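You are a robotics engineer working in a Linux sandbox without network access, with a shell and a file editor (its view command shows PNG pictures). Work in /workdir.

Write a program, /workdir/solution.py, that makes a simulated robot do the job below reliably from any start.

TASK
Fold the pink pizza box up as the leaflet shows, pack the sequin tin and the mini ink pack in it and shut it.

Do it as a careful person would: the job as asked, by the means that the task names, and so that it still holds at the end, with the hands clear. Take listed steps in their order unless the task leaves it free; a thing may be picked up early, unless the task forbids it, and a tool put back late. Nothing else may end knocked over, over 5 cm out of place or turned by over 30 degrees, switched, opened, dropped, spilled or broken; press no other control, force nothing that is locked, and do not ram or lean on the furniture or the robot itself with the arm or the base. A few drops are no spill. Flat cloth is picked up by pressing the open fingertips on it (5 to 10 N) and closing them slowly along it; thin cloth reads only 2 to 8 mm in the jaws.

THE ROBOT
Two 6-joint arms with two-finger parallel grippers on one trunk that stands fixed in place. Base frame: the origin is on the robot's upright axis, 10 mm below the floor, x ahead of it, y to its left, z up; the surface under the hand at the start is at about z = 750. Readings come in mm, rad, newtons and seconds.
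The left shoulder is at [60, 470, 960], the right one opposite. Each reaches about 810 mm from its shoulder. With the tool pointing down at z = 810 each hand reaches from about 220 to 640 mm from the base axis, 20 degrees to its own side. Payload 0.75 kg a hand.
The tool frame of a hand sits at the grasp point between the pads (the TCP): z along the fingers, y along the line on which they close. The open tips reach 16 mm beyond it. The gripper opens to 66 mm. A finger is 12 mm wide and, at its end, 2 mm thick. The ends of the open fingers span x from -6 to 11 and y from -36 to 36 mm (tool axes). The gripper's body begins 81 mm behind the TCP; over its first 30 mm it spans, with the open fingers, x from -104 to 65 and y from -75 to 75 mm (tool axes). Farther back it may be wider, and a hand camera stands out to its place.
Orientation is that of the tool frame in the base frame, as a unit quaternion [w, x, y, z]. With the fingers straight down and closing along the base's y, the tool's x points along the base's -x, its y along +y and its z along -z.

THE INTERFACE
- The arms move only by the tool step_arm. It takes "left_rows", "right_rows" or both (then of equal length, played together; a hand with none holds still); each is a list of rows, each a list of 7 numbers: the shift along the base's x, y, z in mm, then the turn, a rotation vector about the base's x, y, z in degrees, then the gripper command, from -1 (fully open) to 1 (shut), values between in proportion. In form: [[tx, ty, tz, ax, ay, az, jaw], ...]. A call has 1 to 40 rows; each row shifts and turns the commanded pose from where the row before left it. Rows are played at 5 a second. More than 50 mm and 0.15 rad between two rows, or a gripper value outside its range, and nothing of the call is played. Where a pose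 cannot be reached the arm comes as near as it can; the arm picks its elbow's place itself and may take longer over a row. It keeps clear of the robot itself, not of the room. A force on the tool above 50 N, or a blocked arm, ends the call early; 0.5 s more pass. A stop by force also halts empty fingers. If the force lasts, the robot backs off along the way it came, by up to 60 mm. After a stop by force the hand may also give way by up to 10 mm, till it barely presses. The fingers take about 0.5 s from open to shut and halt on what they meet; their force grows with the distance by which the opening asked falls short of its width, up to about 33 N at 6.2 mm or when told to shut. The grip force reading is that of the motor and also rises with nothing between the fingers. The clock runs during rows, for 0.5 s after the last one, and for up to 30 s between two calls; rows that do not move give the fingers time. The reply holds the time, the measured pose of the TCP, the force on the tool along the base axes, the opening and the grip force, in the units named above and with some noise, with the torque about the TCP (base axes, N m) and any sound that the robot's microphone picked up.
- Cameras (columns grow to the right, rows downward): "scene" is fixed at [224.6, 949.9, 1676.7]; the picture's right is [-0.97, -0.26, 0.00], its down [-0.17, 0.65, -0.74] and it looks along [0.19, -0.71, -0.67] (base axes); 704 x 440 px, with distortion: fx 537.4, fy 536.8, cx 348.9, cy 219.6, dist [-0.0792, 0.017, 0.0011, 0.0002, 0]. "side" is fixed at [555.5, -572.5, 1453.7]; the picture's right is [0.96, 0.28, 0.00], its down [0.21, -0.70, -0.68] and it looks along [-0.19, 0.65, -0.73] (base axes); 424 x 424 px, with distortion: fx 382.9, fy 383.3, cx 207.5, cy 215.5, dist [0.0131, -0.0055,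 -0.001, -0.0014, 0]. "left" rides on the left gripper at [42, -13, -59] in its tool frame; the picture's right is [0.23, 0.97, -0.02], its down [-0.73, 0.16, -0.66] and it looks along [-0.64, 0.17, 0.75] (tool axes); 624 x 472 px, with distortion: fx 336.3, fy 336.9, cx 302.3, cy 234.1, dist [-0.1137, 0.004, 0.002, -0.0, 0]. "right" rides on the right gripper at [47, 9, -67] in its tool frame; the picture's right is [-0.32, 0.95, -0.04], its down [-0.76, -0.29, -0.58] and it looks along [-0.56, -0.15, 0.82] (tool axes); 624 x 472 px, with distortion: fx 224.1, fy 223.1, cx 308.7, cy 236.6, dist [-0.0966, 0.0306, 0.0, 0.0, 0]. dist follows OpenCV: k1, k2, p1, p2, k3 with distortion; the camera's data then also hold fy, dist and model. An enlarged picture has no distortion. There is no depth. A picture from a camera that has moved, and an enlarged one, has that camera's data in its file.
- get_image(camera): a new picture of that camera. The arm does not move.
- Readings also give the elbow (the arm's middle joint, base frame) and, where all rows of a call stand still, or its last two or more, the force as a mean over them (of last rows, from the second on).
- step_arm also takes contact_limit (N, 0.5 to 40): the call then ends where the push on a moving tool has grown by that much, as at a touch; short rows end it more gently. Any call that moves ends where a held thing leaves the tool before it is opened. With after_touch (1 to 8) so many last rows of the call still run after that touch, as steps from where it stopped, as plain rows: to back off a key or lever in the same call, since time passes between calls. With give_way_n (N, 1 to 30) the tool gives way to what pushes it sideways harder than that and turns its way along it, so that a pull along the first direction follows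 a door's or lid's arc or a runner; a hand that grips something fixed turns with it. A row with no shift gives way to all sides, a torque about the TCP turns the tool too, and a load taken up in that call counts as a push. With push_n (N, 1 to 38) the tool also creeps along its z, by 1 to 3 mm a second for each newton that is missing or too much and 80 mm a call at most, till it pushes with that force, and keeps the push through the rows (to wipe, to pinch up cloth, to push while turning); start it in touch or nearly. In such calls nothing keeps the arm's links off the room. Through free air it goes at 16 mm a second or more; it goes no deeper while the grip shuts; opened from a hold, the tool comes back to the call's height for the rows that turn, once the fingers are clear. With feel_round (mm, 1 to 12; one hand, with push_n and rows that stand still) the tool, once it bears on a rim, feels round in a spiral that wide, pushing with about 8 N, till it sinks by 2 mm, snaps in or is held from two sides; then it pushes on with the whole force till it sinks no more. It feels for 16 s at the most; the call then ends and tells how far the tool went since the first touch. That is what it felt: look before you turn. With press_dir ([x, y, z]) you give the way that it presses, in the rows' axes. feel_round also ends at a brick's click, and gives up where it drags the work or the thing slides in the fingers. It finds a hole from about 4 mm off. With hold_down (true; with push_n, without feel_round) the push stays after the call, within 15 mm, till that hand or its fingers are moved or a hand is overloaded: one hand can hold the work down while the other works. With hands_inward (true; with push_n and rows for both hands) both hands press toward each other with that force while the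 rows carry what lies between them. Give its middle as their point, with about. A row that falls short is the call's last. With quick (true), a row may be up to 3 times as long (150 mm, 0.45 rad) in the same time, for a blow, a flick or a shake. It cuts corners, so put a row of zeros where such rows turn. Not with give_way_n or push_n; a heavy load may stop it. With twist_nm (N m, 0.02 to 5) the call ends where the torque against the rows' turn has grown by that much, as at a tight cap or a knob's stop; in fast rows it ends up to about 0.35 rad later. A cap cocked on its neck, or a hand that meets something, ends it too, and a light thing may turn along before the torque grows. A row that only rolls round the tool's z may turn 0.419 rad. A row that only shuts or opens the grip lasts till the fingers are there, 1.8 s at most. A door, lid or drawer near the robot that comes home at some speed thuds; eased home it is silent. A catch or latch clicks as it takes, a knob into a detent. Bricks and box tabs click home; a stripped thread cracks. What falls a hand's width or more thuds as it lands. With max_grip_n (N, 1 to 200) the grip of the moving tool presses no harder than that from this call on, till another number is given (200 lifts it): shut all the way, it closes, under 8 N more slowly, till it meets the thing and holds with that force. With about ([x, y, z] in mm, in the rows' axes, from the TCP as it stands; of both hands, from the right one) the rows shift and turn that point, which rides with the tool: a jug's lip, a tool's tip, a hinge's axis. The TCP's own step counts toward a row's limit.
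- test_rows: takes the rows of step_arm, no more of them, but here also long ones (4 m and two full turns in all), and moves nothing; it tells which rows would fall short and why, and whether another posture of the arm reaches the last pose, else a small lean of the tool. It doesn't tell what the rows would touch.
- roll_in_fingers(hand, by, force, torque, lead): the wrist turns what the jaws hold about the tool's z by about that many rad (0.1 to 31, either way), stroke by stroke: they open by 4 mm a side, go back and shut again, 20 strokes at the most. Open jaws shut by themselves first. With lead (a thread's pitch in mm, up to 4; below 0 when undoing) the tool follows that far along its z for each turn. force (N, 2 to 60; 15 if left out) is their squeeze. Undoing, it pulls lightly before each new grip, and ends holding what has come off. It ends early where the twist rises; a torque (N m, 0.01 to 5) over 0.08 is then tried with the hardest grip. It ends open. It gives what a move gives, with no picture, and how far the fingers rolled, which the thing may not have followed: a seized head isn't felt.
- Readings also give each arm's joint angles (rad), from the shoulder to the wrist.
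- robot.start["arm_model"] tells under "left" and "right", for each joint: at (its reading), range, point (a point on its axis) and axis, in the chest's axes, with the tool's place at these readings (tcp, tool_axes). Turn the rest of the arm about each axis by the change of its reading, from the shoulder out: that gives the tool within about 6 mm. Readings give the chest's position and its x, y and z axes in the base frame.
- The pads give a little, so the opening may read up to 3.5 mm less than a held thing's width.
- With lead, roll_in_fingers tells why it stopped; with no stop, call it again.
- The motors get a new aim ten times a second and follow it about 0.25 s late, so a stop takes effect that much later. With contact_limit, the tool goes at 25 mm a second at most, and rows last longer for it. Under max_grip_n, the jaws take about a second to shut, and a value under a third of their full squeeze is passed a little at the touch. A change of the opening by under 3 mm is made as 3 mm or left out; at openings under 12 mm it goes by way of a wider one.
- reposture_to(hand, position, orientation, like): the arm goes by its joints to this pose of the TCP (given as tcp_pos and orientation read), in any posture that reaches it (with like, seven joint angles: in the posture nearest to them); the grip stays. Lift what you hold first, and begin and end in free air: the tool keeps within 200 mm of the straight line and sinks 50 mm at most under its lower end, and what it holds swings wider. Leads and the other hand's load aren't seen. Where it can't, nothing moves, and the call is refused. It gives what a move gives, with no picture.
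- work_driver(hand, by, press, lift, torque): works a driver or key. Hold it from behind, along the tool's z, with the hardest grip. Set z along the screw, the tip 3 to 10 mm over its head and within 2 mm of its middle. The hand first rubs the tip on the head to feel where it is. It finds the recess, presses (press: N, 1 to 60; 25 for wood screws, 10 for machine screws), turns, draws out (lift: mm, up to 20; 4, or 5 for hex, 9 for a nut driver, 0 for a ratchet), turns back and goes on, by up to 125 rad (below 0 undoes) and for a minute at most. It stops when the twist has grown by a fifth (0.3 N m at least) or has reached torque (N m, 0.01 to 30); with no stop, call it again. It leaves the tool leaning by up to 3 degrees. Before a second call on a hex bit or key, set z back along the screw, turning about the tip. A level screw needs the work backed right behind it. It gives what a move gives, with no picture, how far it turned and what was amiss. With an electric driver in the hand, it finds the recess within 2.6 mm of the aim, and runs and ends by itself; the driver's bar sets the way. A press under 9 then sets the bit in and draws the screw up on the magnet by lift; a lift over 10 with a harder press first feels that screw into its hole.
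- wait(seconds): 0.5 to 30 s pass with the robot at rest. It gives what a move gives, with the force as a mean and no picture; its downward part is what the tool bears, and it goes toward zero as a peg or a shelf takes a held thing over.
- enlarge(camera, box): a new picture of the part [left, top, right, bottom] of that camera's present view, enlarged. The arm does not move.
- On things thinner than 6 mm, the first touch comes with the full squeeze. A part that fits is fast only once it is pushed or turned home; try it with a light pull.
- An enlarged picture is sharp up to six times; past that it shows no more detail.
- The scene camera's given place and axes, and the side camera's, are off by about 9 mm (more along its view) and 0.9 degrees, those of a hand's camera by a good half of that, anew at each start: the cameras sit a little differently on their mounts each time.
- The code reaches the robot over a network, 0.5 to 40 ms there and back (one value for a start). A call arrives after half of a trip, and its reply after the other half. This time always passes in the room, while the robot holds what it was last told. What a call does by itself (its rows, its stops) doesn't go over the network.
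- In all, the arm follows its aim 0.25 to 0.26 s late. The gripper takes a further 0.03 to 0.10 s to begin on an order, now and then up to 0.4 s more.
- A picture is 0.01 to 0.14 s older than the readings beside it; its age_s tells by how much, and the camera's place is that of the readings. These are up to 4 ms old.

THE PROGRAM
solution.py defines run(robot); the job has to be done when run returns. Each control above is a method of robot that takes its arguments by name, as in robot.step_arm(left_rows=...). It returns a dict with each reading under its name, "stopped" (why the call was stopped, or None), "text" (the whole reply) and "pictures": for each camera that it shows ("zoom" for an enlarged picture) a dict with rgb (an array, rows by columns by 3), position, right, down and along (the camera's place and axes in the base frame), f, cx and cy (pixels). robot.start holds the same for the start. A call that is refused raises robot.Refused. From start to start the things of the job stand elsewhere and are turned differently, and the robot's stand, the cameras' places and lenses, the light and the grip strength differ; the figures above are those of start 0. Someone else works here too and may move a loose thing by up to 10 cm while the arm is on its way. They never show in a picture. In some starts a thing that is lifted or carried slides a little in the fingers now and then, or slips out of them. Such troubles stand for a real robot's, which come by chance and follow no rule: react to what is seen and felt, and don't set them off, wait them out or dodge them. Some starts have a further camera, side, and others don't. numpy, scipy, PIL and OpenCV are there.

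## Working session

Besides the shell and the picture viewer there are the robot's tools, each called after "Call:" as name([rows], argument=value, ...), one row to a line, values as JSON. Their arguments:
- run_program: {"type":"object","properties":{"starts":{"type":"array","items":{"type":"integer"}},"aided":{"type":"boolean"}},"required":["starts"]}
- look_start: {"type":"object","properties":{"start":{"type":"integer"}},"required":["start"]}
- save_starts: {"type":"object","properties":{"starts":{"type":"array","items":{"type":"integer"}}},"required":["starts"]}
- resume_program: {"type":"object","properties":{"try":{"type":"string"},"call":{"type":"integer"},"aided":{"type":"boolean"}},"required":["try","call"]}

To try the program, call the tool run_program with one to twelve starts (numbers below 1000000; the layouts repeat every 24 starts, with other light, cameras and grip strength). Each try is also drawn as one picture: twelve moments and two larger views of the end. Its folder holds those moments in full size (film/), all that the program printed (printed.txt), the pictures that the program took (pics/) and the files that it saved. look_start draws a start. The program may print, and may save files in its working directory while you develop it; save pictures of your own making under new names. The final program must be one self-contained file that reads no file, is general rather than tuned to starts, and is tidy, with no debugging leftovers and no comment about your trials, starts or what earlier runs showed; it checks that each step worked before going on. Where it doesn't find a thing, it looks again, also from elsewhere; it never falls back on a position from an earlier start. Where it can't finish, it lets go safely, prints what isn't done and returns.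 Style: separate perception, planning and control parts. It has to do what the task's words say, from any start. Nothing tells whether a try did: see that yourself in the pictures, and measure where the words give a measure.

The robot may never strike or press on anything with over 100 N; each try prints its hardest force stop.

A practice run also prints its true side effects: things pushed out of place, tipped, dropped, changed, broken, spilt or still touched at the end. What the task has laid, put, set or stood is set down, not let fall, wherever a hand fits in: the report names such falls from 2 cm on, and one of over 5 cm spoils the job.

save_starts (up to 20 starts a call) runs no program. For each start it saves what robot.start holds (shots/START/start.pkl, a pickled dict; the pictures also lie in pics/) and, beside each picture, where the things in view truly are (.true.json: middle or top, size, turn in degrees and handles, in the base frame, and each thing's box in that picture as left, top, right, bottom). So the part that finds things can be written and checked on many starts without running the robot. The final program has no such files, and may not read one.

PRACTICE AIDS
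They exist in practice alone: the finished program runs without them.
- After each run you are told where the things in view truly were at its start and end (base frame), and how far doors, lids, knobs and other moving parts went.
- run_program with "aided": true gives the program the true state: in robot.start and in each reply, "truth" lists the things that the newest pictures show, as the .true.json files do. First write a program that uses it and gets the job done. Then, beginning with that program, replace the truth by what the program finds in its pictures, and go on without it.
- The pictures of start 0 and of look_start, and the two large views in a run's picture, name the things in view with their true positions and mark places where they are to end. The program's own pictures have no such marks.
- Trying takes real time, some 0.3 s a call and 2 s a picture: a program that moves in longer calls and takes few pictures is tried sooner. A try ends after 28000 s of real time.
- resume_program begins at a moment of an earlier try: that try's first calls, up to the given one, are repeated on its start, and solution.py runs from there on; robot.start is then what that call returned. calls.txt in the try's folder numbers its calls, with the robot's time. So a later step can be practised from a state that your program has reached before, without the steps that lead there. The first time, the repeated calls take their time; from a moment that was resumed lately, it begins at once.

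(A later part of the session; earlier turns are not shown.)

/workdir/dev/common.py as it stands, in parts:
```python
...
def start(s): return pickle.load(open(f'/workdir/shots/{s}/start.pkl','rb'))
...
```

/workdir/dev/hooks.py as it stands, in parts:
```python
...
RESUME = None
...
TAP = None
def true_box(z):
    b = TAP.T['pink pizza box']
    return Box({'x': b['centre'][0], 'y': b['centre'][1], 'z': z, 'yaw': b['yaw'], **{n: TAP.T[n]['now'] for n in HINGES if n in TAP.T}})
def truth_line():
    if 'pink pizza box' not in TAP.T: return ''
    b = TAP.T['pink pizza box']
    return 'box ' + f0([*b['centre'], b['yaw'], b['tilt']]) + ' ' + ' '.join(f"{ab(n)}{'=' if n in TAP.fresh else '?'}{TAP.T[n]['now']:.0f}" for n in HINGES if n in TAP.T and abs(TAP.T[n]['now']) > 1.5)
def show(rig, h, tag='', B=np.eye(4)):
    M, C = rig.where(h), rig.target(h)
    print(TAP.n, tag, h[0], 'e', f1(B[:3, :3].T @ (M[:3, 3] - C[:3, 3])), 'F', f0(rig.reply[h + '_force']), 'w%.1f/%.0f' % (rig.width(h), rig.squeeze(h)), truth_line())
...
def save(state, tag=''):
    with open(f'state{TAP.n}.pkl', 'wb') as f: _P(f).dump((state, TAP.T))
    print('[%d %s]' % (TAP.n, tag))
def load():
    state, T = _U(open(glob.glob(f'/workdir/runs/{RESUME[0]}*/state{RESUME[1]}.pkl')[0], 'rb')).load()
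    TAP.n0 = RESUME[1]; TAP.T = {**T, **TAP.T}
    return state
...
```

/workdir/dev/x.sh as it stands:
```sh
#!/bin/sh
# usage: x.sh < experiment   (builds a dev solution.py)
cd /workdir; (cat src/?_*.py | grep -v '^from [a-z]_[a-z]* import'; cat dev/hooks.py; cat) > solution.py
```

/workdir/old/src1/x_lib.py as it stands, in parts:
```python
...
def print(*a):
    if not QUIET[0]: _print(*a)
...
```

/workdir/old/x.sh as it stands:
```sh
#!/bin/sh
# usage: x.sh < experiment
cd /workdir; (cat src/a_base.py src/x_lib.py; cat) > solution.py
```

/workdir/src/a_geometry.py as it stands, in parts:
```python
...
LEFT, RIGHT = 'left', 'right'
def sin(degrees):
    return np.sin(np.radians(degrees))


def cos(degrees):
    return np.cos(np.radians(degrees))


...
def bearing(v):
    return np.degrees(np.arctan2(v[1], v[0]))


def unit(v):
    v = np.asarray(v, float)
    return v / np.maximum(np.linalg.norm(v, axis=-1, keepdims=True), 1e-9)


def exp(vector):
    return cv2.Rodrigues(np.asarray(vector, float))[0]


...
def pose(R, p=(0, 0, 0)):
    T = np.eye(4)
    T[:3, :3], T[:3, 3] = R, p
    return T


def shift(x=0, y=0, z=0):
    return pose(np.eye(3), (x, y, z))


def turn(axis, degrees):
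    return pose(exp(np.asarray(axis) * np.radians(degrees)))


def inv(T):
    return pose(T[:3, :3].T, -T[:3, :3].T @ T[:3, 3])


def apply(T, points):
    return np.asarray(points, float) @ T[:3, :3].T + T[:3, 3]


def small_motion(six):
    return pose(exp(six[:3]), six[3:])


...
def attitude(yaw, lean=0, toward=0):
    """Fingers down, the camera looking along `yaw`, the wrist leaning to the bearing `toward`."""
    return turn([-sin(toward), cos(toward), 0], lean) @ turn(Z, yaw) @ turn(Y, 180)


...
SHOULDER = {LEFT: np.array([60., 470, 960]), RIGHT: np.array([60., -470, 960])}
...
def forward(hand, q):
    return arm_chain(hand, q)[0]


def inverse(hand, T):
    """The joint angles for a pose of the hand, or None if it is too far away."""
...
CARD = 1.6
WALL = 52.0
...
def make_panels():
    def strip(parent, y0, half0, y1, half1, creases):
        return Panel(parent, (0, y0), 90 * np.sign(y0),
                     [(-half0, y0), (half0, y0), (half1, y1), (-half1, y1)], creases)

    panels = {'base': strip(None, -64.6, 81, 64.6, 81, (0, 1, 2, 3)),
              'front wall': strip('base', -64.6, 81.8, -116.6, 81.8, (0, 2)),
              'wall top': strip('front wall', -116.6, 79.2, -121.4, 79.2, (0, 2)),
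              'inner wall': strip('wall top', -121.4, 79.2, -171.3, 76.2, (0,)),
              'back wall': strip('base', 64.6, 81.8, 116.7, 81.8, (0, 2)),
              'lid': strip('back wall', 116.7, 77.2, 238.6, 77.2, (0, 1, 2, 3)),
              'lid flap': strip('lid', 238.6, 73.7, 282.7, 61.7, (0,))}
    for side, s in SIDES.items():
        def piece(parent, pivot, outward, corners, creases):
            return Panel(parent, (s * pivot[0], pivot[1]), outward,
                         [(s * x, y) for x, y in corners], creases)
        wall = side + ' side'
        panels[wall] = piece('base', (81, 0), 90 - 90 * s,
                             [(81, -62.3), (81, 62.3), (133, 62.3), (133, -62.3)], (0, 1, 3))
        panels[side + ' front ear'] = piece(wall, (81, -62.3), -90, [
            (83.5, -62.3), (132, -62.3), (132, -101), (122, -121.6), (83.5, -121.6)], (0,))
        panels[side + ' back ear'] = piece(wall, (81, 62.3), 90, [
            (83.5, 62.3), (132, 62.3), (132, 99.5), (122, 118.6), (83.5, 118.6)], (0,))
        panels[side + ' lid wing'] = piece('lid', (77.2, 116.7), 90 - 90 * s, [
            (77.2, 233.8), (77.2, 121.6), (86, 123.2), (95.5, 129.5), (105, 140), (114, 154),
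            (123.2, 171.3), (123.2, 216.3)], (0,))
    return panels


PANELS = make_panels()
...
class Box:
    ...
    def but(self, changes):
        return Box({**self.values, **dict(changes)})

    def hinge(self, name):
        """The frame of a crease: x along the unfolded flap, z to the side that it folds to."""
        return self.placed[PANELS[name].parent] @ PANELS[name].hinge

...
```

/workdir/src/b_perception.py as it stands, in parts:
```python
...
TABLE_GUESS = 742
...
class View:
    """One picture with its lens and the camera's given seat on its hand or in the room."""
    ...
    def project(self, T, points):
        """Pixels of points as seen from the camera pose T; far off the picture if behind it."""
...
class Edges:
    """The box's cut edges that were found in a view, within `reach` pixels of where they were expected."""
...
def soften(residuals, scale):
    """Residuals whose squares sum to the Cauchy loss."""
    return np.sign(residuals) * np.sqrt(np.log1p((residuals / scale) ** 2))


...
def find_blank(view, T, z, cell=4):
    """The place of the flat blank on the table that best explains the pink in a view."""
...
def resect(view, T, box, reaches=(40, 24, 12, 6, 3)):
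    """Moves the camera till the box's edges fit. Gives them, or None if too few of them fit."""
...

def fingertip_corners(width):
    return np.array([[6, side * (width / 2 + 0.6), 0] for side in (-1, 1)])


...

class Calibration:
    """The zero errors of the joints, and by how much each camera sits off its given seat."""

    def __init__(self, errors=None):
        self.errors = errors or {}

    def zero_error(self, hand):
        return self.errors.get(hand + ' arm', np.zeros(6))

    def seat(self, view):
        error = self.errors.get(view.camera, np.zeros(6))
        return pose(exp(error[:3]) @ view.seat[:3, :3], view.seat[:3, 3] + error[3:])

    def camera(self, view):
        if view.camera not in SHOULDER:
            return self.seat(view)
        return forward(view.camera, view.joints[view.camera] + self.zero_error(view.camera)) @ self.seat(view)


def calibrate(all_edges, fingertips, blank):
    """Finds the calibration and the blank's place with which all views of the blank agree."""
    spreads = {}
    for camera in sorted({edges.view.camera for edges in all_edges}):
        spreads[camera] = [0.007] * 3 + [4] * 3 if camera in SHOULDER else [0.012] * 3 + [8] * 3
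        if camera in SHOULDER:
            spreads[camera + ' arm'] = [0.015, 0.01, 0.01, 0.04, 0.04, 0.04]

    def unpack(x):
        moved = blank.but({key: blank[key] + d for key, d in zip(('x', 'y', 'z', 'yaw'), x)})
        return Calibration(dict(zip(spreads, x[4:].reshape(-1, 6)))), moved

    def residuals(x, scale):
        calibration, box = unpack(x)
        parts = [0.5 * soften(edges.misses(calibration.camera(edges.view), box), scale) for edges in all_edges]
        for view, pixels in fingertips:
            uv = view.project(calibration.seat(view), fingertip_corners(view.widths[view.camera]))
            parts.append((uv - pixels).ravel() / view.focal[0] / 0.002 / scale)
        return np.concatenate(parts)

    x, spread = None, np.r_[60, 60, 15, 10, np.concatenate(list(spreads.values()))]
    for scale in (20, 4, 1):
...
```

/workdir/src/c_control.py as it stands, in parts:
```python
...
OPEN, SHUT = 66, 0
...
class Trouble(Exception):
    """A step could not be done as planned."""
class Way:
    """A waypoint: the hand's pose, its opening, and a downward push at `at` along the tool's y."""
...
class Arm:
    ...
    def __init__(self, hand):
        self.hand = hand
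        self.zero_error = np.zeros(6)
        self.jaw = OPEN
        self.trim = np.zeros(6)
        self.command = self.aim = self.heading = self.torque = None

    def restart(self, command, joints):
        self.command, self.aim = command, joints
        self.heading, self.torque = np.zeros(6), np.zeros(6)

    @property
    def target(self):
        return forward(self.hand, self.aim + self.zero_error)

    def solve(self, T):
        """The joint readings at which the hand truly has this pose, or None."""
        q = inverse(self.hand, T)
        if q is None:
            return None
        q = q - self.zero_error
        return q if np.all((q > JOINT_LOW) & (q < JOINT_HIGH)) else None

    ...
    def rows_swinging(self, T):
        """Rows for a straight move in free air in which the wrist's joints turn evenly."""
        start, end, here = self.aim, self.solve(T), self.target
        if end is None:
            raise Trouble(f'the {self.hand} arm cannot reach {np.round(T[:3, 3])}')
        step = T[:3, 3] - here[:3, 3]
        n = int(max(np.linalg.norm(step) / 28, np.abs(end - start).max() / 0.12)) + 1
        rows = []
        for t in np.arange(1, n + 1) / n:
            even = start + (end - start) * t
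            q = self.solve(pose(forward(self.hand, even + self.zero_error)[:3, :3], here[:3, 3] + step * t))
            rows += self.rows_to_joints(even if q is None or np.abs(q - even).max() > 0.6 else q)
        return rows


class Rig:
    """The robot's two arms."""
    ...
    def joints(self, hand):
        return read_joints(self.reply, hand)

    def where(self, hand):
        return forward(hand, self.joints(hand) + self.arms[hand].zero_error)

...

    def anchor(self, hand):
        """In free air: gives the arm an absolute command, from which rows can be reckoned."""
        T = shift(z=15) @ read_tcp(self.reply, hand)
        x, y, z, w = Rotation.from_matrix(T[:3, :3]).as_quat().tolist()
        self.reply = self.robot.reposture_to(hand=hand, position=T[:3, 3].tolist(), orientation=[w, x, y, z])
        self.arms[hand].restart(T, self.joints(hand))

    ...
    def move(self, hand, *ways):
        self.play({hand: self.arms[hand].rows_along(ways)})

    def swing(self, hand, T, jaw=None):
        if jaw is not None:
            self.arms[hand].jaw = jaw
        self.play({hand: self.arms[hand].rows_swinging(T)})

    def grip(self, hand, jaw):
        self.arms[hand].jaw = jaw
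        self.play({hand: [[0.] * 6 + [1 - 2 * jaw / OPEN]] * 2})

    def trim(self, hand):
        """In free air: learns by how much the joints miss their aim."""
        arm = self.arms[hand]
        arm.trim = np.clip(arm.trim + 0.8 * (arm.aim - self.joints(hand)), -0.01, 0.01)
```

View /workdir/dev/a.png

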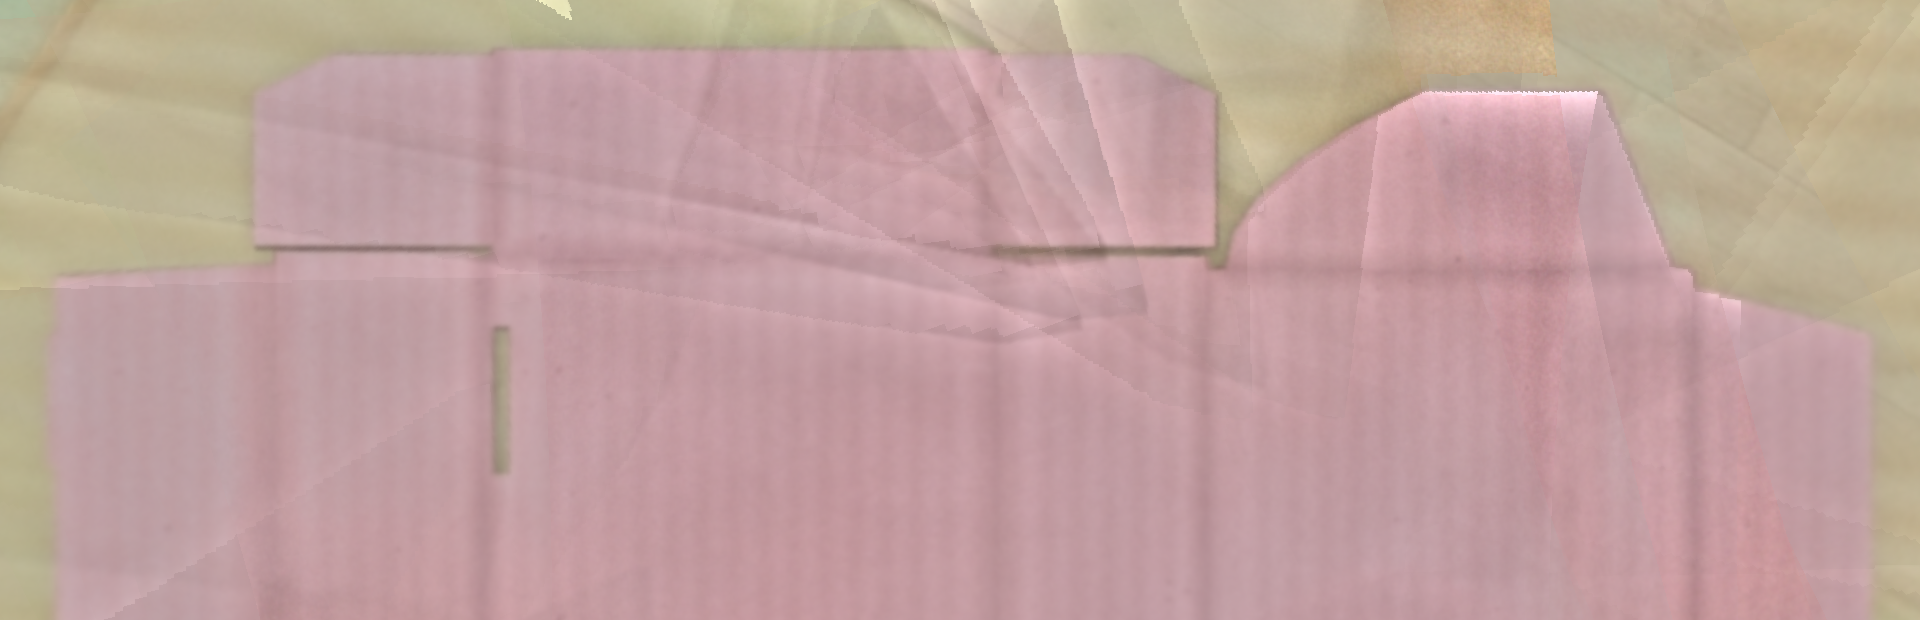

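```bash
cd /workdir
python3 - <<'EOF'
g=open('src/a_geometry.py').read()
g=g.replace("-64.6, 81.8, -116.6, 81.8","-64.6, 82.3, -116.6, 82.3").replace("-116.6, 79.2, -121.4, 79.2","-116.6, 78.7, -121.4, 78.7").replace("79.2, -171.3, 76.2","78.7, -171.3, 75.9").replace("64.6, 81.8, 116.7, 81.8","64.6, 81.3, 116.7, 81.3")
g=g.replace("(132, ","(131.7, ").replace("118.6","119").replace("(123.2, 171.3), (123.2, 216.3)","(122.9, 170.8), (122.9, 216.3)").replace("(95.5, 129.5), (105, 140), (114, 154)","(95.8, 129.2), (105.3, 139.8), (114.3, 153.8)")
open('src/a_geometry.py','w').write(g)
s=open('src/b_perception.py').read()
s=s[:s.index('def fingertip_corners')]+'''class Calibration:
    """How far the joints' zeros, the cameras and the right shoulder are from where they are read."""

    def __init__(self, errors=None):
        self.errors = errors or {}

    def zero_error(self, hand):
        return self.errors.get(hand + ' joints', np.zeros(6))

    def footing(self, hand):
        return small_motion(self.errors.get(hand + ' shoulder', np.zeros(6)))

    def hand(self, hand, joints):
        return self.footing(hand) @ forward(hand, joints + self.zero_error(hand))

    def seat(self, view):
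        error = self.errors.get(view.camera, np.zeros(6))
        return pose(exp(error[:3]) @ view.seat[:3, :3], view.seat[:3, 3] + error[3:])

    def camera(self, view):
        if view.camera not in SHOULDER:
            return self.seat(view)
        return self.hand(view.camera, view.joints[view.camera]) @ self.seat(view)


def calibrate(all_edges, blank):
    """Finds the calibration and the blank's place with which all views of the blank agree."""
    spreads = {}
    for camera in sorted({edges.view.camera for edges in all_edges}):
        spreads[camera] = [0.01] * 3 + [8] * 3
        if camera in SHOULDER:
            spreads[camera + ' joints'] = [0.01] * 3 + [0.04] * 3
        if camera == RIGHT:
            spreads[camera + ' shoulder'] = [0.002] * 3 + [6] * 3

    def unpack(x):
        moved = blank.but({key: blank[key] + d for key, d in zip(('x', 'y', 'z', 'yaw'), x)})
        return Calibration(dict(zip(spreads, x[4:].reshape(-1, 6)))), moved

    def residuals(x, scale):
        calibration, box = unpack(x)
        return np.concatenate([0.5 * soften(edges.misses(calibration.camera(edges.view), box), scale)
                               for edges in all_edges])

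    x, spread = None, np.r_[60, 60, 15, 10, np.concatenate(list(spreads.values()))]
    for scale in (20, 4, 1):
        x = solve(lambda x: residuals(x, scale), spread, x, 12)
    return unpack(x)


def fit_edges(views, calibration, box, spreads, reaches=(10, 6, 3, 2)):
    """Adjusts the values named in `spreads` till the box's edges fit the views. Reaches are in mm."""
    cameras = [calibration.camera(view) for view in views]
    scales = [view.focal[0] / np.linalg.norm(T[:3, 3] - box.frame[:3, 3]) for view, T in zip(views, cameras)]

    def changed(x):
        return box.but({key: box[key] + d for key, d in zip(spreads, x)})

    def misses(box):
        return np.concatenate([edges.misses(T, box) / scale for edges, T, scale in zip(found, cameras, scales)])

    x = np.zeros(len(spreads))
    for reach in reaches:
        found = [Edges(view, T, changed(x), int(reach * scale) + 2) for view, T, scale in zip(views, cameras, scales)]
        x = solve(lambda x: soften(misses(changed(x)), max(0.8, reach / 4)), list(spreads.values()), x)
    return changed(x)


class Eyes:
    """Takes pictures."""

    def __init__(self, robot, rig):
        self.robot, self.rig = robot, rig
        self.calibration = Calibration()
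        self.wide = {camera: View(camera, picture, robot.start) for camera, picture in robot.start['pictures'].items()}
        self.fixed = [camera for camera in self.wide if camera not in SHOULDER]

    def view(self, camera):
        return View(camera, self.robot.get_image(camera=camera)['pictures'][camera], self.rig.reply)

    def close_up(self, camera, points, margin=45):
        """A view that is enlarged round these points."""
        wide = self.wide[camera]
        T = self.calibration.seat(wide)
        if camera in SHOULDER:
            T = self.calibration.hand(camera, self.rig.joints(camera)) @ T
        uv = wide.project(T, points)
        pad = margin * wide.focal[0] / np.linalg.norm(points.mean(0) - T[:3, 3])
        share = max(((np.ptp(uv, axis=0) + 2 * pad) / wide.size).max(), 1 / 6)
        if share > 0.75:
            return self.view(camera)
        size = wide.size * share
        corner = np.clip((uv.min(0) + uv.max(0) - size) / 2, 0, wide.size - size)
        reply = self.robot.enlarge(camera=camera, box=[int(v) for v in (*corner, *(corner + size))])
        return View(camera, reply['pictures']['zoom'], self.rig.reply)
'''
open('src/b_perception.py','w').write(s)
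c=open('src/c_control.py').read()
c=c.replace("        self.zero_error = np.zeros(6)\n","        self.zero_error, self.footing = np.zeros(6), np.eye(4)\n")
c=c.replace("""    @property
    def target(self):
        return forward(self.hand, self.aim + self.zero_error)
""","""    def pose_at(self, joints):
        return self.footing @ forward(self.hand, joints + self.zero_error)

    @property
    def target(self):
        return self.pose_at(self.aim)
""").replace("q = inverse(self.hand, T)","q = inverse(self.hand, inv(self.footing) @ T)").replace("forward(self.hand, even + self.zero_error)","self.pose_at(even)").replace("forward(hand, self.joints(hand) + self.arms[hand].zero_error)","self.arms[hand].pose_at(self.joints(hand))")
c=c.replace("""    def anchor(""","""    def reaches(self, hand, *poses):
        return all(self.arms[hand].solve(T) is not None for T in poses)

    def adopt(self, calibration):
        for hand, arm in self.arms.items():
            arm.zero_error, arm.footing = calibration.zero_error(hand), calibration.footing(hand)

    def anchor(""")
c=c.replace("""    def grip(self""","""    def travel(self, hand, T, height, jaw=None):
        \"\"\"Goes up to at least this height, over to the pose, and down to it.\"\"\"
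        arm, here = self.arms[hand], self.target(hand)
        above = shift(z=max(0, height - T[2, 3])) @ T
        if not self.reaches(hand, above, T):
            raise Trouble(f'the {hand} arm cannot reach {np.round(T[:3, 3])}')
        if here[2, 3] < height - 1:
            self.move(hand, Way(shift(z=height - here[2, 3]) @ here))
        self.swing(hand, above, jaw)
        if height > T[2, 3]:
            self.move(hand, Way(shift(z=min(12, height - T[2, 3])) @ T), Way(T, speed=6))

    def grip(self""")
open('src/c_control.py','w').write(c)
g=open('src/a_geometry.py').read()
g+='''
    def all_corners(self):
        return np.concatenate([self.corners(name) for name in PANELS])

    @property
    def top(self):
        return self.all_corners()[:, 2].max()
'''
open('src/a_geometry.py','w').write(g)
EOF
cat > src/d_planning.py <<'EOF'
from c_control import *
# ======================================================================================
# Planning: the hands' ways, from the box as it was last seen
# ======================================================================================

TOP = CARD / 2
SURVEY = {LEFT: [(-150, 35, -150, 330), (180, 0, 0, 220), (-90, 0, 0, 180), (-90, 20, 180, 110),
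                 (-90, 25, -90, 130), (-90, 20, 0, 110), (0, 0, 0, 170), (90, 0, 0, 130), (90, 25, 90, 170)],
          RIGHT: [(150, 35, 150, 330), (170, 15, -120, 220), (90, 20, 180, 130), (90, 30, -90, 140),
                  (90, 15, 0, 130), (60, 0, 0, 220), (-10, 15, -120, 180)]}
PARKED = {LEFT: shift(330, 480, 1020) @ attitude(-45), RIGHT: shift(330, -260, 990) @ attitude(90, 15, -105)}


def viewpoint(arm, seat, target, turned, height):
    """A pose of this attitude, `height` over the target, from which the hand's camera sees it."""
    camera = turned @ seat
    place = target - camera[:3, 3] + camera[:3, 2] * (height + camera[2, 3]) / camera[2, 2]
    place[0] = np.clip(place[0], 290, 450)
    outward = (place - SHOULDER[arm.hand]) * [1, 1, 0]
    place += unit(outward) * max(0, 330 - np.linalg.norm(outward))
    for _ in range(50):
        q = arm.solve(shift(*place) @ turned)
        if q is not None and q[2] > 0.7:
            break
        place -= 10 * unit(outward)
    return shift(*place) @ turned


class Straddle:
    """Poses of a hand whose jaws close across a crease, one finger inside it and one outside."""

    def __init__(self, hinge, flip):
        self.hinge, self.flip = hinge, flip

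    def at(self, x, z, tilt=0, beside=0):
        """The point `beside` the hand's middle (outward) is at x, z; the wrist tilts inward."""
        return self.hinge @ shift(x, 0, z) @ turn(Y, -tilt) @ shift(x=-beside) @ attitude(-90 * self.flip)


def plan_prying(hand, angle, squeeze=3.5, start_tilt=-1.6, push=22, tilt=36, inset=5):
    """One fingertip holds the base down at the crease; the other pinches the wall's edge and lifts it."""
    gap = WALL * cos(angle) + inset
    held = gap - 1.2

    def inner(x, z, tilt, width):
        return hand.at(x, z, tilt, -width / 2)

    x = -inset - 4
    outer_tip, inner_tip = hand.flip * gap / 2, -hand.flip * gap / 2
    ready = Way(inner(x + 10, 9, -3, gap), gap)
    meet = [Way(inner(*place, gap), push=6, at=outer_tip, speed=3)
            for place in ((x + 10, 2.2, -3), (x + 2, 2.2, -3), (x, 1.2, min(start_tilt, -2)))]
    meet += [Way(inner(x, TOP, start_tilt, gap), push=force, at=0.8 * inner_tip) for force in (push / 2, push, push)]
    tilts = (start_tilt, start_tilt, *np.arange(start_tilt, 0.1, 0.3), 0.5, 1.4, *np.arange(3, tilt + 0.1, 1.5))
    lift = [Way(inner(x, TOP, t, held), gap - squeeze, push - max(0, t - 10) / 4, inner_tip) for t in tilts]
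    leave = [Way(inner(x, TOP + 1, tilt * 0.55, held), push=4, at=inner_tip, spin=3),
             Way(inner(x, 5, tilt * 0.55, held)), Way(inner(x, 5, tilt * 0.55, held), OPEN),
             Way(inner(x + 4, 12, tilt * 0.55, OPEN), speed=4), Way(inner(x + 4, 50, 0, OPEN))]
    return ready, meet, lift, leave


def plan_wall_fold(hand, angle, peak):
    """The jaws close on the wall's two faces, which stands it up, and bend it on to `peak`."""
    lean = np.clip(angle - 90, -6, 30)
    askew = 90 + lean - angle
    depth = min(26, (WALL * sin(angle) - 3) / cos(lean))

    def holding(wall_angle, tilt, width, out=0, up=0):
        return hand.at(WALL * cos(wall_angle) + out, WALL * sin(wall_angle) + up, tilt, width / 2) @ shift(z=depth)

    touch = depth * np.tan(np.radians(askew)) + CARD
    gap = min(OPEN, touch + 22)
    ready = Way(holding(angle, lean, gap, 8) @ shift(z=-depth - 8), gap)
    ways = [Way(holding(angle, lean, gap, 8), speed=8)]
    for width in np.arange(min(touch, gap - 4), 3, -3.3):
        wall_angle = 90 + lean - np.degrees(np.arctan2(width - CARD, depth))
        ways.append(Way(holding(wall_angle, lean, width, 0, 2), width, speed=8))
    ways += [Way(holding(90 + lean, lean, 0, 0, 2), SHUT, speed=8)] * 3
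    ways += [Way(holding(a, a - 90, 0, 0, 1.5)) for a in (*np.linspace(90 + lean, peak, 9), peak, peak)]
    back = [Way(holding(a, a - 90, 0, 0, 1)) for a in np.linspace(peak, 89, 6)]
    back += [Way(holding(89, -1, 0, 0, 1), 24)] * 3 + [Way(holding(89, -1, 0, 0, depth + 15), speed=12)]
    return ready, ways, back
EOF
cat > src/e_job.py <<'EOF'
from b_perception import *
from d_planning import *
# ======================================================================================
# The job: look, plan, move, check
# ======================================================================================


class Job:
    def __init__(self, robot):
        self.rig = Rig(robot)
        self.eyes = Eyes(robot, self.rig)
        self.box = None

    def go_look(self, hand, target, turned, height):
        seat = self.eyes.wide[hand].seat
        self.rig.swing(hand, viewpoint(self.rig.arms[hand], seat, target, turned, height), OPEN)

    def survey(self):
        """Finds the flat blank, and calibrates arms and cameras on views of it."""
        rig, eyes = self.rig, self.eyes
        for hand in SHOULDER:
            rig.anchor(hand)
            rig.swing(hand, PARKED[hand], OPEN)
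        found, middle = [], np.array([380., 170, TABLE_GUESS])
        for hand in SHOULDER:
            for *turned, height in SURVEY[hand]:
                self.go_look(hand, middle, attitude(*turned), height)
                rig.grip(hand, OPEN)
                view = eyes.view(hand)
                T = eyes.calibration.camera(view)
                known = sum(edges.view.camera == hand for edges in found)
                blank = self.box if known else find_blank(view, T, middle[2])
                edges = resect(view, T, blank)
                if edges:
                    found.append(edges)
                    if known in (0, 2):
                        eyes.calibration, self.box = calibrate(found, self.box or blank)
                        middle = apply(self.box.frame, [0, 50, 0]) * [1, 1, 0] + TABLE_GUESS * Z
            rig.swing(hand, PARKED[hand])
        for camera in eyes.fixed:
            view = eyes.close_up(camera, self.box.all_corners())
            found.append(resect(view, view.seat, self.box, (70, 40, 20, 10, 5, 3)))
        eyes.calibration, self.box = calibrate([edges for edges in found if edges], self.box)
        rig.adopt(eyes.calibration)

    @property
    def clear_height(self):
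        return max(self.box.top, self.box['z'] + 40) + 25

    def take_views(self):
        rig, corners = self.rig, self.box.all_corners()
        middle = (corners.min(0) + corners.max(0)) / 2
        T = viewpoint(rig.arms[LEFT], self.eyes.wide[LEFT].seat, middle, attitude(-95, 12, -80), 270)
        rig.travel(LEFT, T, self.clear_height, OPEN)
        rig.grip(LEFT, OPEN)
        return [self.eyes.close_up(camera, corners) for camera in (LEFT, RIGHT, 'scene')]
EOF
cat > dev/lib.py <<'EOF'
def truth_mapped(job):
    t = true_box(job.box['z']); T = job.fix @ t.frame
    return t.but({'x': T[0, 3], 'y': T[1, 3], 'yaw': bearing(T[:3, 0])})
def aided_look(job, *a, **k):
    views = job.take_views(); t = truth_mapped(job)
    job.box = fit_edges(views, job.eyes.calibration, t, {'x': 5, 'y': 5, 'yaw': 2}, (5, 3, 2))
    TAP.notes.append(('look', len(TAP.log), job.box.values, job.eyes.calibration.errors))
    return job.box
Job.look = aided_look
def begin(robot):
    if RESUME: return load()
    job = Job(robot); job.survey(); job.fix = job.box.frame @ inv(true_box(job.box['z']).frame); save(job, 'survey')
    return job
def drag(job, x, y, yaw):
    rig = job.rig; B = job.box.frame; G = job.box.but({'x': x, 'y': y, 'yaw': yaw}).frame; K = lambda z: shift(0, 50, z) @ attitude(-90)
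    rig.travel(LEFT, B @ K(9), job.clear_height, OPEN)
    rig.move(LEFT, Way(B @ K(.8), speed=3), *[Way(B @ K(.8), push=8)] * 2, Way(G @ K(.8), push=8, speed=10), Way(G @ K(60)))
def snap(job, cam='side', r=90, at=(0, 0, 30)):
    job.eyes.close_up(cam, apply(job.box.frame, [at]), r)
EOF
sed -i 's#cat dev/hooks.py;#cat dev/hooks.py dev/lib.py;#' dev/x.sh
cat > dev/e2.py <<'EOF'
def wall(job, name, flip):
    rig = job.rig; peak = 112
    for i in range(7):
        a = job.box[name]
        if a > 84: break
        H = job.box.hinge(name); hand = Straddle(H, flip)
        if a < 16:
            ready, meet, lift, leave = plan_prying(hand, a)
            rig.travel(LEFT, ready.T, job.clear_height, ready.jaw); rig.trim(LEFT)
            rig.move(LEFT, *meet); rig.move(LEFT, *lift[:14]); show(rig, LEFT, 'p1', H)
            rig.move(LEFT, *lift[14:]); show(rig, LEFT, 'p2', H); rig.move(LEFT, *leave)
        else:
            ready, ways, back = plan_wall_fold(hand, a, peak); peak += 5
            rig.travel(LEFT, ready.T, job.clear_height, ready.jaw); rig.trim(LEFT)
            rig.move(LEFT, *ways[:-11]); show(rig, LEFT, 'f1', H); rig.move(LEFT, *ways[-11:]); show(rig, LEFT, 'f2', H); rig.move(LEFT, *back)
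        job.look(); print('  ', truth_line())
def main(robot):
    job = begin(robot)
    drag(job, 395, 175, 0); job.look(); save(job)
    wall(job, 'right side', -1); save(job); wall(job, 'left side', 1); save(job)
EOF
dev/x.sh < dev/e2.py
```

```text
(no output)
```

Call:
run_program(starts=[0], aided=true)

```text
start 0: the program crashed; ended at 108 s after 69 calls; force stops 0; side effects: swap box is still touched; swap box right side is still touched; picture: runs/031_start0/film.png
truly, at the start (base frame, mm): pink pizza box middle [417.0, 109.0, 750.0], turned -2.0 degrees; sequin tin middle [489.0, -254.0, 766.0], turned -36.0 degrees; pink pizza box inside top [417.0, 110.0, 751.0], turned -2.0 degrees; mini ink pack middle [420.0, -230.0, 766.0], turned -120.0 degrees; pink pizza box left side middle [310.0, 112.0, 750.0], turned to -0.0 degrees (shut 90.0, open 0.0); pink pizza box left back ear middle [314.0, 202.0, 750.0], turned to 0.0 degrees (shut 90.0, open 0.0); small project board middle [444.0, -245.0, 753.0], turned 44.0 degrees; pink pizza box inner wall middle [412.0, -38.0, 750.0], turned to 0.0 degrees (shut 90.0, open 0.0); pink pizza box back wall middle [420.0, 199.0, 750.0], turned to -0.0 degrees (shut 90.0, open 0.0); pink pizza box left front ear middle [308.0, 21.0, 750.0], turned to -0.0 degrees (shut 90.0, open 0.0); pink pizza box wall top middle [413.0, -10.0, 750.0], turned to -0.0 degrees (shut 90.0, open 0.0); pink pizza box left lid wing middle [326.0, 293.0, 750.0], turned to 0.0 degrees (shut 90.0, open 0.0); pink pizza box front wall middle [414.0, 18.0, 750.0], turned to -0.0 degrees (shut 90.0, open 0.0); pink pizza box lid middle [423.0, 286.0, 750.0], turned to 0.0 degrees (shut 90.0, open 0.0);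 pink pizza box right side middle [524.0, 105.0, 750.0], turned to -0.0 degrees (shut 90.0, open 0.0); pink pizza box right back ear middle [527.0, 195.0, 750.0], turned to 0.0 degrees (shut 90.0, open 0.0)
truly, at the end (base frame, mm): pink pizza box middle [396.0, 151.0, 750.0], turned -5.0 degrees; sequin tin middle [489.0, -254.0, 766.0], turned -36.0 degrees; pink pizza box inside top [396.0, 152.0, 751.0], turned -5.0 degrees; mini ink pack middle [420.0, -230.0, 766.0], turned -120.0 degrees; pink pizza box right side middle [502.0, 141.0, 756.0], turned to 11.2 degrees (shut 90.0, open 0.0); pink pizza box right back ear middle [510.0, 230.0, 756.0], turned to 0.0 degrees (shut 90.0, open 0.0); pink pizza box right front ear middle [493.0, 50.0, 756.0], turned to 0.0 degrees (shut 90.0, open 0.0); pink pizza box back wall middle [404.0, 241.0, 751.0], turned to 0.0 degrees (shut 90.0, open 0.0); pink pizza box front wall middle [387.0, 60.0, 751.0], turned to 0.0 degrees (shut 90.0, open 0.0); pink pizza box wall top middle [385.0, 32.0, 751.0], turned to 0.0 degrees (shut 90.0, open 0.0); pink pizza box inner wall middle [382.0, 4.0, 751.0], turned to 0.0 degrees (shut 90.0, open 0.0); pink pizza box right lid wing middle [510.0, 322.0, 751.0], turned to 0.0 degrees (shut 90.0, open 0.0); pink pizza box lid middle [413.0, 328.0, 751.0], turned to -0.0 degrees (shut 90.0, open 0.0); pink pizza box left side middle [289.0, 161.0, 751.0], turned to 0.0 degrees (shut 90.0, open 0.0); pink pizza box left back ear middle [298.0, 250.0, 751.0], turned to 0.0 degrees (shut 90.0, open 0.0); pink pizza box left front ear middle [281.0, 70.0, 751.0], turned to 0.0 degrees (shut 90.0, open 0.0)
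truly, parts that move: pink pizza box left side turns from 90 (shut) to 0 (open) degrees: -0 at the start, -0 to -0 on the way, 0 at the end; pink pizza box left back ear turns from 90 (shut) to 0 (open) degrees: 0 at the start, 0 to 0 on the way, 0 at the end; pink pizza box inner wall turns from 90 (shut) to 0 (open) degrees: 0 at the start, 0 to 0 on the way, 0 at the end; pink pizza box back wall turns from 90 (shut) to 0 (open) degrees: -0 at the start, -0 to -0 on the way, 0 at the end; pink pizza box left front ear turns from 90 (shut) to 0 (open) degrees: -0 at the start, -0 to -0 on the way, 0 at the end; pink pizza box wall top turns from 90 (shut) to 0 (open) degrees: -0 at the start, -0 to -0 on the way, 0 at the end; pink pizza box left lid wing turns from 90 (shut) to 0 (open) degrees: 0 at the start, 0 to 0 on the way, 0 at the end; pink pizza box front wall turns from 90 (shut) to 0 (open) degrees: -0 at the start, -0 to -0 on the way, 0 at the end
[56 survey]
[65 ]
69 p1 l e 3.5 0.8 0.7 F 19 -12 15 w56.6/8 box 396 151 750 -5 0 RS=11
Traceback (most recent call last):
  File "solution.py", line 891, in run
    try: main(TAP)
         ~~~~^^^^^
  File "solution.py", line 931, in main
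    wall(job, 'right side', -1); save(job); wall(job, 'left side', 1); save(job)
    ~~~~^^^^^^^^^^^^^^^^^^^^^^^
  File "solution.py", line 922, in wall
    rig.move(LEFT, *lift[14:]); show(rig, LEFT, 'p2', H); rig.move(LEFT, *leave)
    ~~~~~~~~^^^^^^^^^^^^^^^^^^
  File "solution.py", line 679, in move
    self.play({hand: self.arms[hand].rows_along(ways)})
                     ~~~~~~~~~~~~~~~~~~~~~~~~~~^^^^^^
  File "solution.py", line 605, in rows_along
    raise Trouble(f'the {self.hand} arm cannot reach {np.round(way.T[:3, 3])}')
<run_path>.Trouble: the left arm cannot reach [493. 137. 766.]
```

```bash
cd /workdir && python3 - <<'EOF'
p=open('src/d_planning.py').read()
p=p.replace("return ready, meet, lift, leave","return [ready], meet, lift, leave").replace("return ready, ways, back","return [ready], ways, back")
open('src/d_planning.py','w').write(p)
j=open('src/e_job.py').read()
j+='''
    def begin(self, hand, plans):
        """Takes the first plan that the arm can follow, goes to its start and gives its other parts."""
        for plan in plans:
            start = plan[0][0]
            above = shift(z=max(0, self.clear_height - start.T[2, 3])) @ start.T
            if self.rig.reaches(hand, above, *(way.T for part in plan for way in part)):
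                self.rig.travel(hand, start.T, self.clear_height, start.jaw)
                self.rig.trim(hand)
                return plan[1:]
        raise Trouble(f'the {hand} arm cannot reach its work')
'''
open('src/e_job.py','w').write(j)
EOF
cat > dev/e2.py <<'EOF'
RESUME=('031',65)
def wall(job, name, flip):
    rig = job.rig; peak = 112
    for i in range(7):
        a = job.box[name]
        if a > 84: break
        H = job.box.hinge(name); hands = [Straddle(H, f) for f in (flip, -flip)]
        if a < 16:
            meet, lift, leave = job.begin(LEFT, [plan_prying(hand, a) for hand in hands])
            rig.move(LEFT, *meet); rig.move(LEFT, *lift[:14]); show(rig, LEFT, 'p1', H)
            rig.move(LEFT, *lift[14:]); show(rig, LEFT, 'p2', H); rig.move(LEFT, *leave)
        else:
            ways, back = job.begin(LEFT, [plan_wall_fold(hand, a, peak) for hand in hands]); peak += 5
            rig.move(LEFT, *ways[:-11]); show(rig, LEFT, 'f1', H); rig.move(LEFT, *ways[-11:]); show(rig, LEFT, 'f2', H); rig.move(LEFT, *back)
        job.look(); print('  ', truth_line())
def main(robot):
    job = begin(robot)
    wall(job, 'right side', -1); save(job); wall(job, 'left side', 1); save(job)
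EOF
dev/x.sh < dev/e2.py; tail -5 runs/031_start0/calls.txt | cut -c1-200
```

```text
65 94.5 s enlarge
66 100.7 s step_arm
67 102.2 s step_arm
68 104.8 s step_arm
69 108.1 s step_arm
```

Call:
resume_program(try="031_start0", call=65, aided=true)

```text
start 0: the program crashed; ended at 263 s after 81 calls; force stops 0; side effects: swap box is still touched; swap box left side is still touched; picture: runs/032_start0/film.png
truly, at the start (base frame, mm): pink pizza box middle [417.0, 109.0, 750.0], turned -2.0 degrees; sequin tin middle [489.0, -254.0, 766.0], turned -36.0 degrees; pink pizza box inside top [417.0, 110.0, 751.0], turned -2.0 degrees; mini ink pack middle [420.0, -230.0, 766.0], turned -120.0 degrees; pink pizza box left side middle [310.0, 112.0, 750.0], turned to -0.0 degrees (shut 90.0, open 0.0); pink pizza box left back ear middle [314.0, 202.0, 750.0], turned to 0.0 degrees (shut 90.0, open 0.0); small project board middle [444.0, -245.0, 753.0], turned 44.0 degrees; pink pizza box inner wall middle [412.0, -38.0, 750.0], turned to 0.0 degrees (shut 90.0, open 0.0); pink pizza box back wall middle [420.0, 199.0, 750.0], turned to -0.0 degrees (shut 90.0, open 0.0); pink pizza box left front ear middle [308.0, 21.0, 750.0], turned to -0.0 degrees (shut 90.0, open 0.0); pink pizza box wall top middle [413.0, -10.0, 750.0], turned to -0.0 degrees (shut 90.0, open 0.0); pink pizza box left lid wing middle [326.0, 293.0, 750.0], turned to 0.0 degrees (shut 90.0, open 0.0); pink pizza box front wall middle [414.0, 18.0, 750.0], turned to -0.0 degrees (shut 90.0, open 0.0); pink pizza box lid middle [423.0, 286.0, 750.0], turned to 0.0 degrees (shut 90.0, open 0.0); pink pizza box right side middle [524.0, 105.0, 750.0], turned to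 -0.0 degrees (shut 90.0, open 0.0); pink pizza box right back ear middle [527.0, 195.0, 750.0], turned to 0.0 degrees (shut 90.0, open 0.0)
truly, at the end (base frame, mm): pink pizza box middle [354.0, 162.0, 751.0], turned -8.0 degrees; sequin tin middle [489.0, -254.0, 766.0], turned -36.0 degrees; pink pizza box inside top [354.0, 164.0, 752.0], turned -8.0 degrees; mini ink pack middle [420.0, -230.0, 766.0], turned -120.0 degrees; pink pizza box left side middle [247.0, 177.0, 751.0], turned to -1.3 degrees (shut 90.0, open 0.0); pink pizza box left back ear middle [260.0, 266.0, 751.0], turned to 0.2 degrees (shut 90.0, open 0.0); pink pizza box left front ear middle [235.0, 87.0, 751.0], turned to 0.5 degrees (shut 90.0, open 0.0); pink pizza box back wall middle [366.0, 252.0, 751.0], turned to -0.1 degrees (shut 90.0, open 0.0); pink pizza box front wall middle [341.0, 73.0, 751.0], turned to 0.2 degrees (shut 90.0, open 0.0); pink pizza box wall top middle [337.0, 44.0, 751.0], turned to -0.0 degrees (shut 90.0, open 0.0); pink pizza box left lid wing middle [283.0, 355.0, 751.0], turned to 0.5 degrees (shut 90.0, open 0.0); pink pizza box inner wall middle [333.0, 17.0, 751.0], turned to -0.0 degrees (shut 90.0, open 0.0); pink pizza box right side middle [443.0, 150.0, 775.0], turned to 68.2 degrees (shut 90.0, open 0.0); pink pizza box lid middle [378.0, 338.0, 751.0], turned to 0.1 degrees (shut 90.0, open 0.0); pink pizza box right back ear middle [456.0, 239.0, 775.0], turned to -0.0 degrees (shut 90.0, open 0.0); pink pizza box right front ear middle [430.0, 59.0, 774.0], turned to -0.1 degrees (shut 90.0, open 0.0)
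truly, parts that move: pink pizza box left side turns from 90 (shut) to 0 (open) degrees: -0 at the start, -1.3 to 0.6 on the way, -1.3 at the end; pink pizza box left back ear turns from 90 (shut) to 0 (open) degrees: 0 at the start, 0 to 0.2 on the way, 0.2 at the end; pink pizza box inner wall turns from 90 (shut) to 0 (open) degrees: 0 at the start, 0 to 0 on the way, -0 at the end; pink pizza box back wall turns from 90 (shut) to 0 (open) degrees: -0 at the start, -0.4 to -0 on the way, -0.1 at the end; pink pizza box left front ear turns from 90 (shut) to 0 (open) degrees: -0 at the start, -0 to 0.5 on the way, 0.5 at the end; pink pizza box wall top turns from 90 (shut) to 0 (open) degrees: -0 at the start, -0 to -0 on the way, -0 at the end; pink pizza box left lid wing turns from 90 (shut) to 0 (open) degrees: 0 at the start, 0 to 0.5 on the way, 0.5 at the end; pink pizza box front wall turns from 90 (shut) to 0 (open) degrees: -0 at the start, -0 to 0.5 on the way, 0.2 at the end
69 p1 l e 4.5 1.6 1.2 F 19 -10 14 w56.1/8 box 396 151 750 -6 0 RS=11
70 p2 l e -0.5 1.5 -0.3 F 12 -9 8 w52.0/0 box 393 151 750 -5 0 
   box 391 152 751 -6 0 
81 p1 l e 4.2 2.5 1.6 F 20 -12 14 w55.9/8 box 390 152 750 -5 0 RS=12
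82 p2 l e 0.7 2.5 0.2 F 7 -3 12 w53.9/1 box 388 153 750 -5 0 RS=42
   box 386 153 751 -5 0 RS?16
93 p1 l e 2.4 1.1 -0.2 F 18 -12 17 w52.9/2 box 385 153 750 -5 0 RS=26
94 p2 l e 1.3 1.3 0.2 F 11 -8 12 w50.3/0 box 385 153 750 -5 0 RS=58
   box 381 154 751 -5 0 RS?26
104 f1 l e 2.6 -1.1 4.0 F 16 -11 -2 w2.6/9 box 377 152 750 -5 0 RS=77
105 f2 l e 3.6 -1.3 7.2 F 6 -7 2 w3.2/11 box 378 152 750 -6 0 RS=100
   box 366 156 751 -6 0 RS=50
114 f1 l e 1.2 -1.5 -0.7 F 15 -12 -4 w1.4/12 box 367 154 751 -6 0 RS=84
115 f2 l e 1.2 -1.2 0.6 F 9 -9 -5 w1.4/12 box 367 155 751 -5 0 RS=116
   box 357 158 751 -7 0 RS=59
124 f1 l e 2.1 -1.6 1.9 F 14 -12 -4 w1.7/4 box 358 157 752 -7 1 RS=83
125 f2 l e 0.2 -2.3 2.1 F 7 -8 -6 w2.0/4 box 356 157 751 -7 1 RS=118
   box 354 160 751 -8 0 RS=64
135 f1 l e 2.7 -0.3 1.1 F 14 -11 -4 w1.5/6 box 355 159 751 -7 0 RS=83
136 f2 l e 1.8 -0.5 1.9 F 2 -2 4 w1.5/6 box 357 158 751 -7 0 RS=125
   box 354 161 751 -8 0 RS=68
[143 ]
146 left hand out of reach, approached as far as the arm can row 9 (row 9: the arm would meet the robot's body; short by 12.0 mm and 0.035 rad)
Traceback (most recent call last):
  File "solution.py", line 902, in run
    try: main(TAP)
         ~~~~^^^^^
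  File "solution.py", line 940, in main
    wall(job, 'right side', -1); save(job); wall(job, 'left side', 1); save(job)
                                            ~~~~^^^^^^^^^^^^^^^^^^^^^
  File "solution.py", line 932, in wall
    rig.move(LEFT, *meet); rig.move(LEFT, *lift[:14]); show(rig, LEFT, 'p1', H)
    ~~~~~~~~^^^^^^^^^^^^^
  File "solution.py", line 679, in move
    self.play({hand: self.arms[hand].rows_along(ways)})
    ~~~~~~~~~^^^^^^^^^^^^^^^^^^^^^^^^^^^^^^^^^^^^^^^^^^
  File "solution.py", line 676, in play
    raise Trouble(fault)
<run_path>.Trouble: left hand out of reach, approached as far as the arm can
```

```bash
cd /workdir && cat > dev/e3.py <<'EOF'
RESUME=('032',143)
def main(robot):
    job = begin(robot); rig = job.rig; name='right side'
    for peak, t in ((120, 30), (120, 30), (135, 0), (135, 30), (145, 5)):
        H = job.box.hinge(name); hands = [Straddle(H, f) for f in (1, -1)]
        ways, back = job.begin(LEFT, [plan_wall_fold(hand, job.box[name], peak) for hand in hands])
        rig.move(LEFT, *ways)
        if t: robot.wait(seconds=t)
        show(rig, LEFT, 'f2', H); rig.move(LEFT, *back); show(rig, LEFT, 'rel', H)
        robot.wait(seconds=20)
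        job.look(); print('  ', truth_line())
EOF
dev/x.sh < dev/e3.py; tail -2 runs/032_start0/calls.txt
```

```text
145 260.3 s step_arm
146 262.6 s step_arm
```

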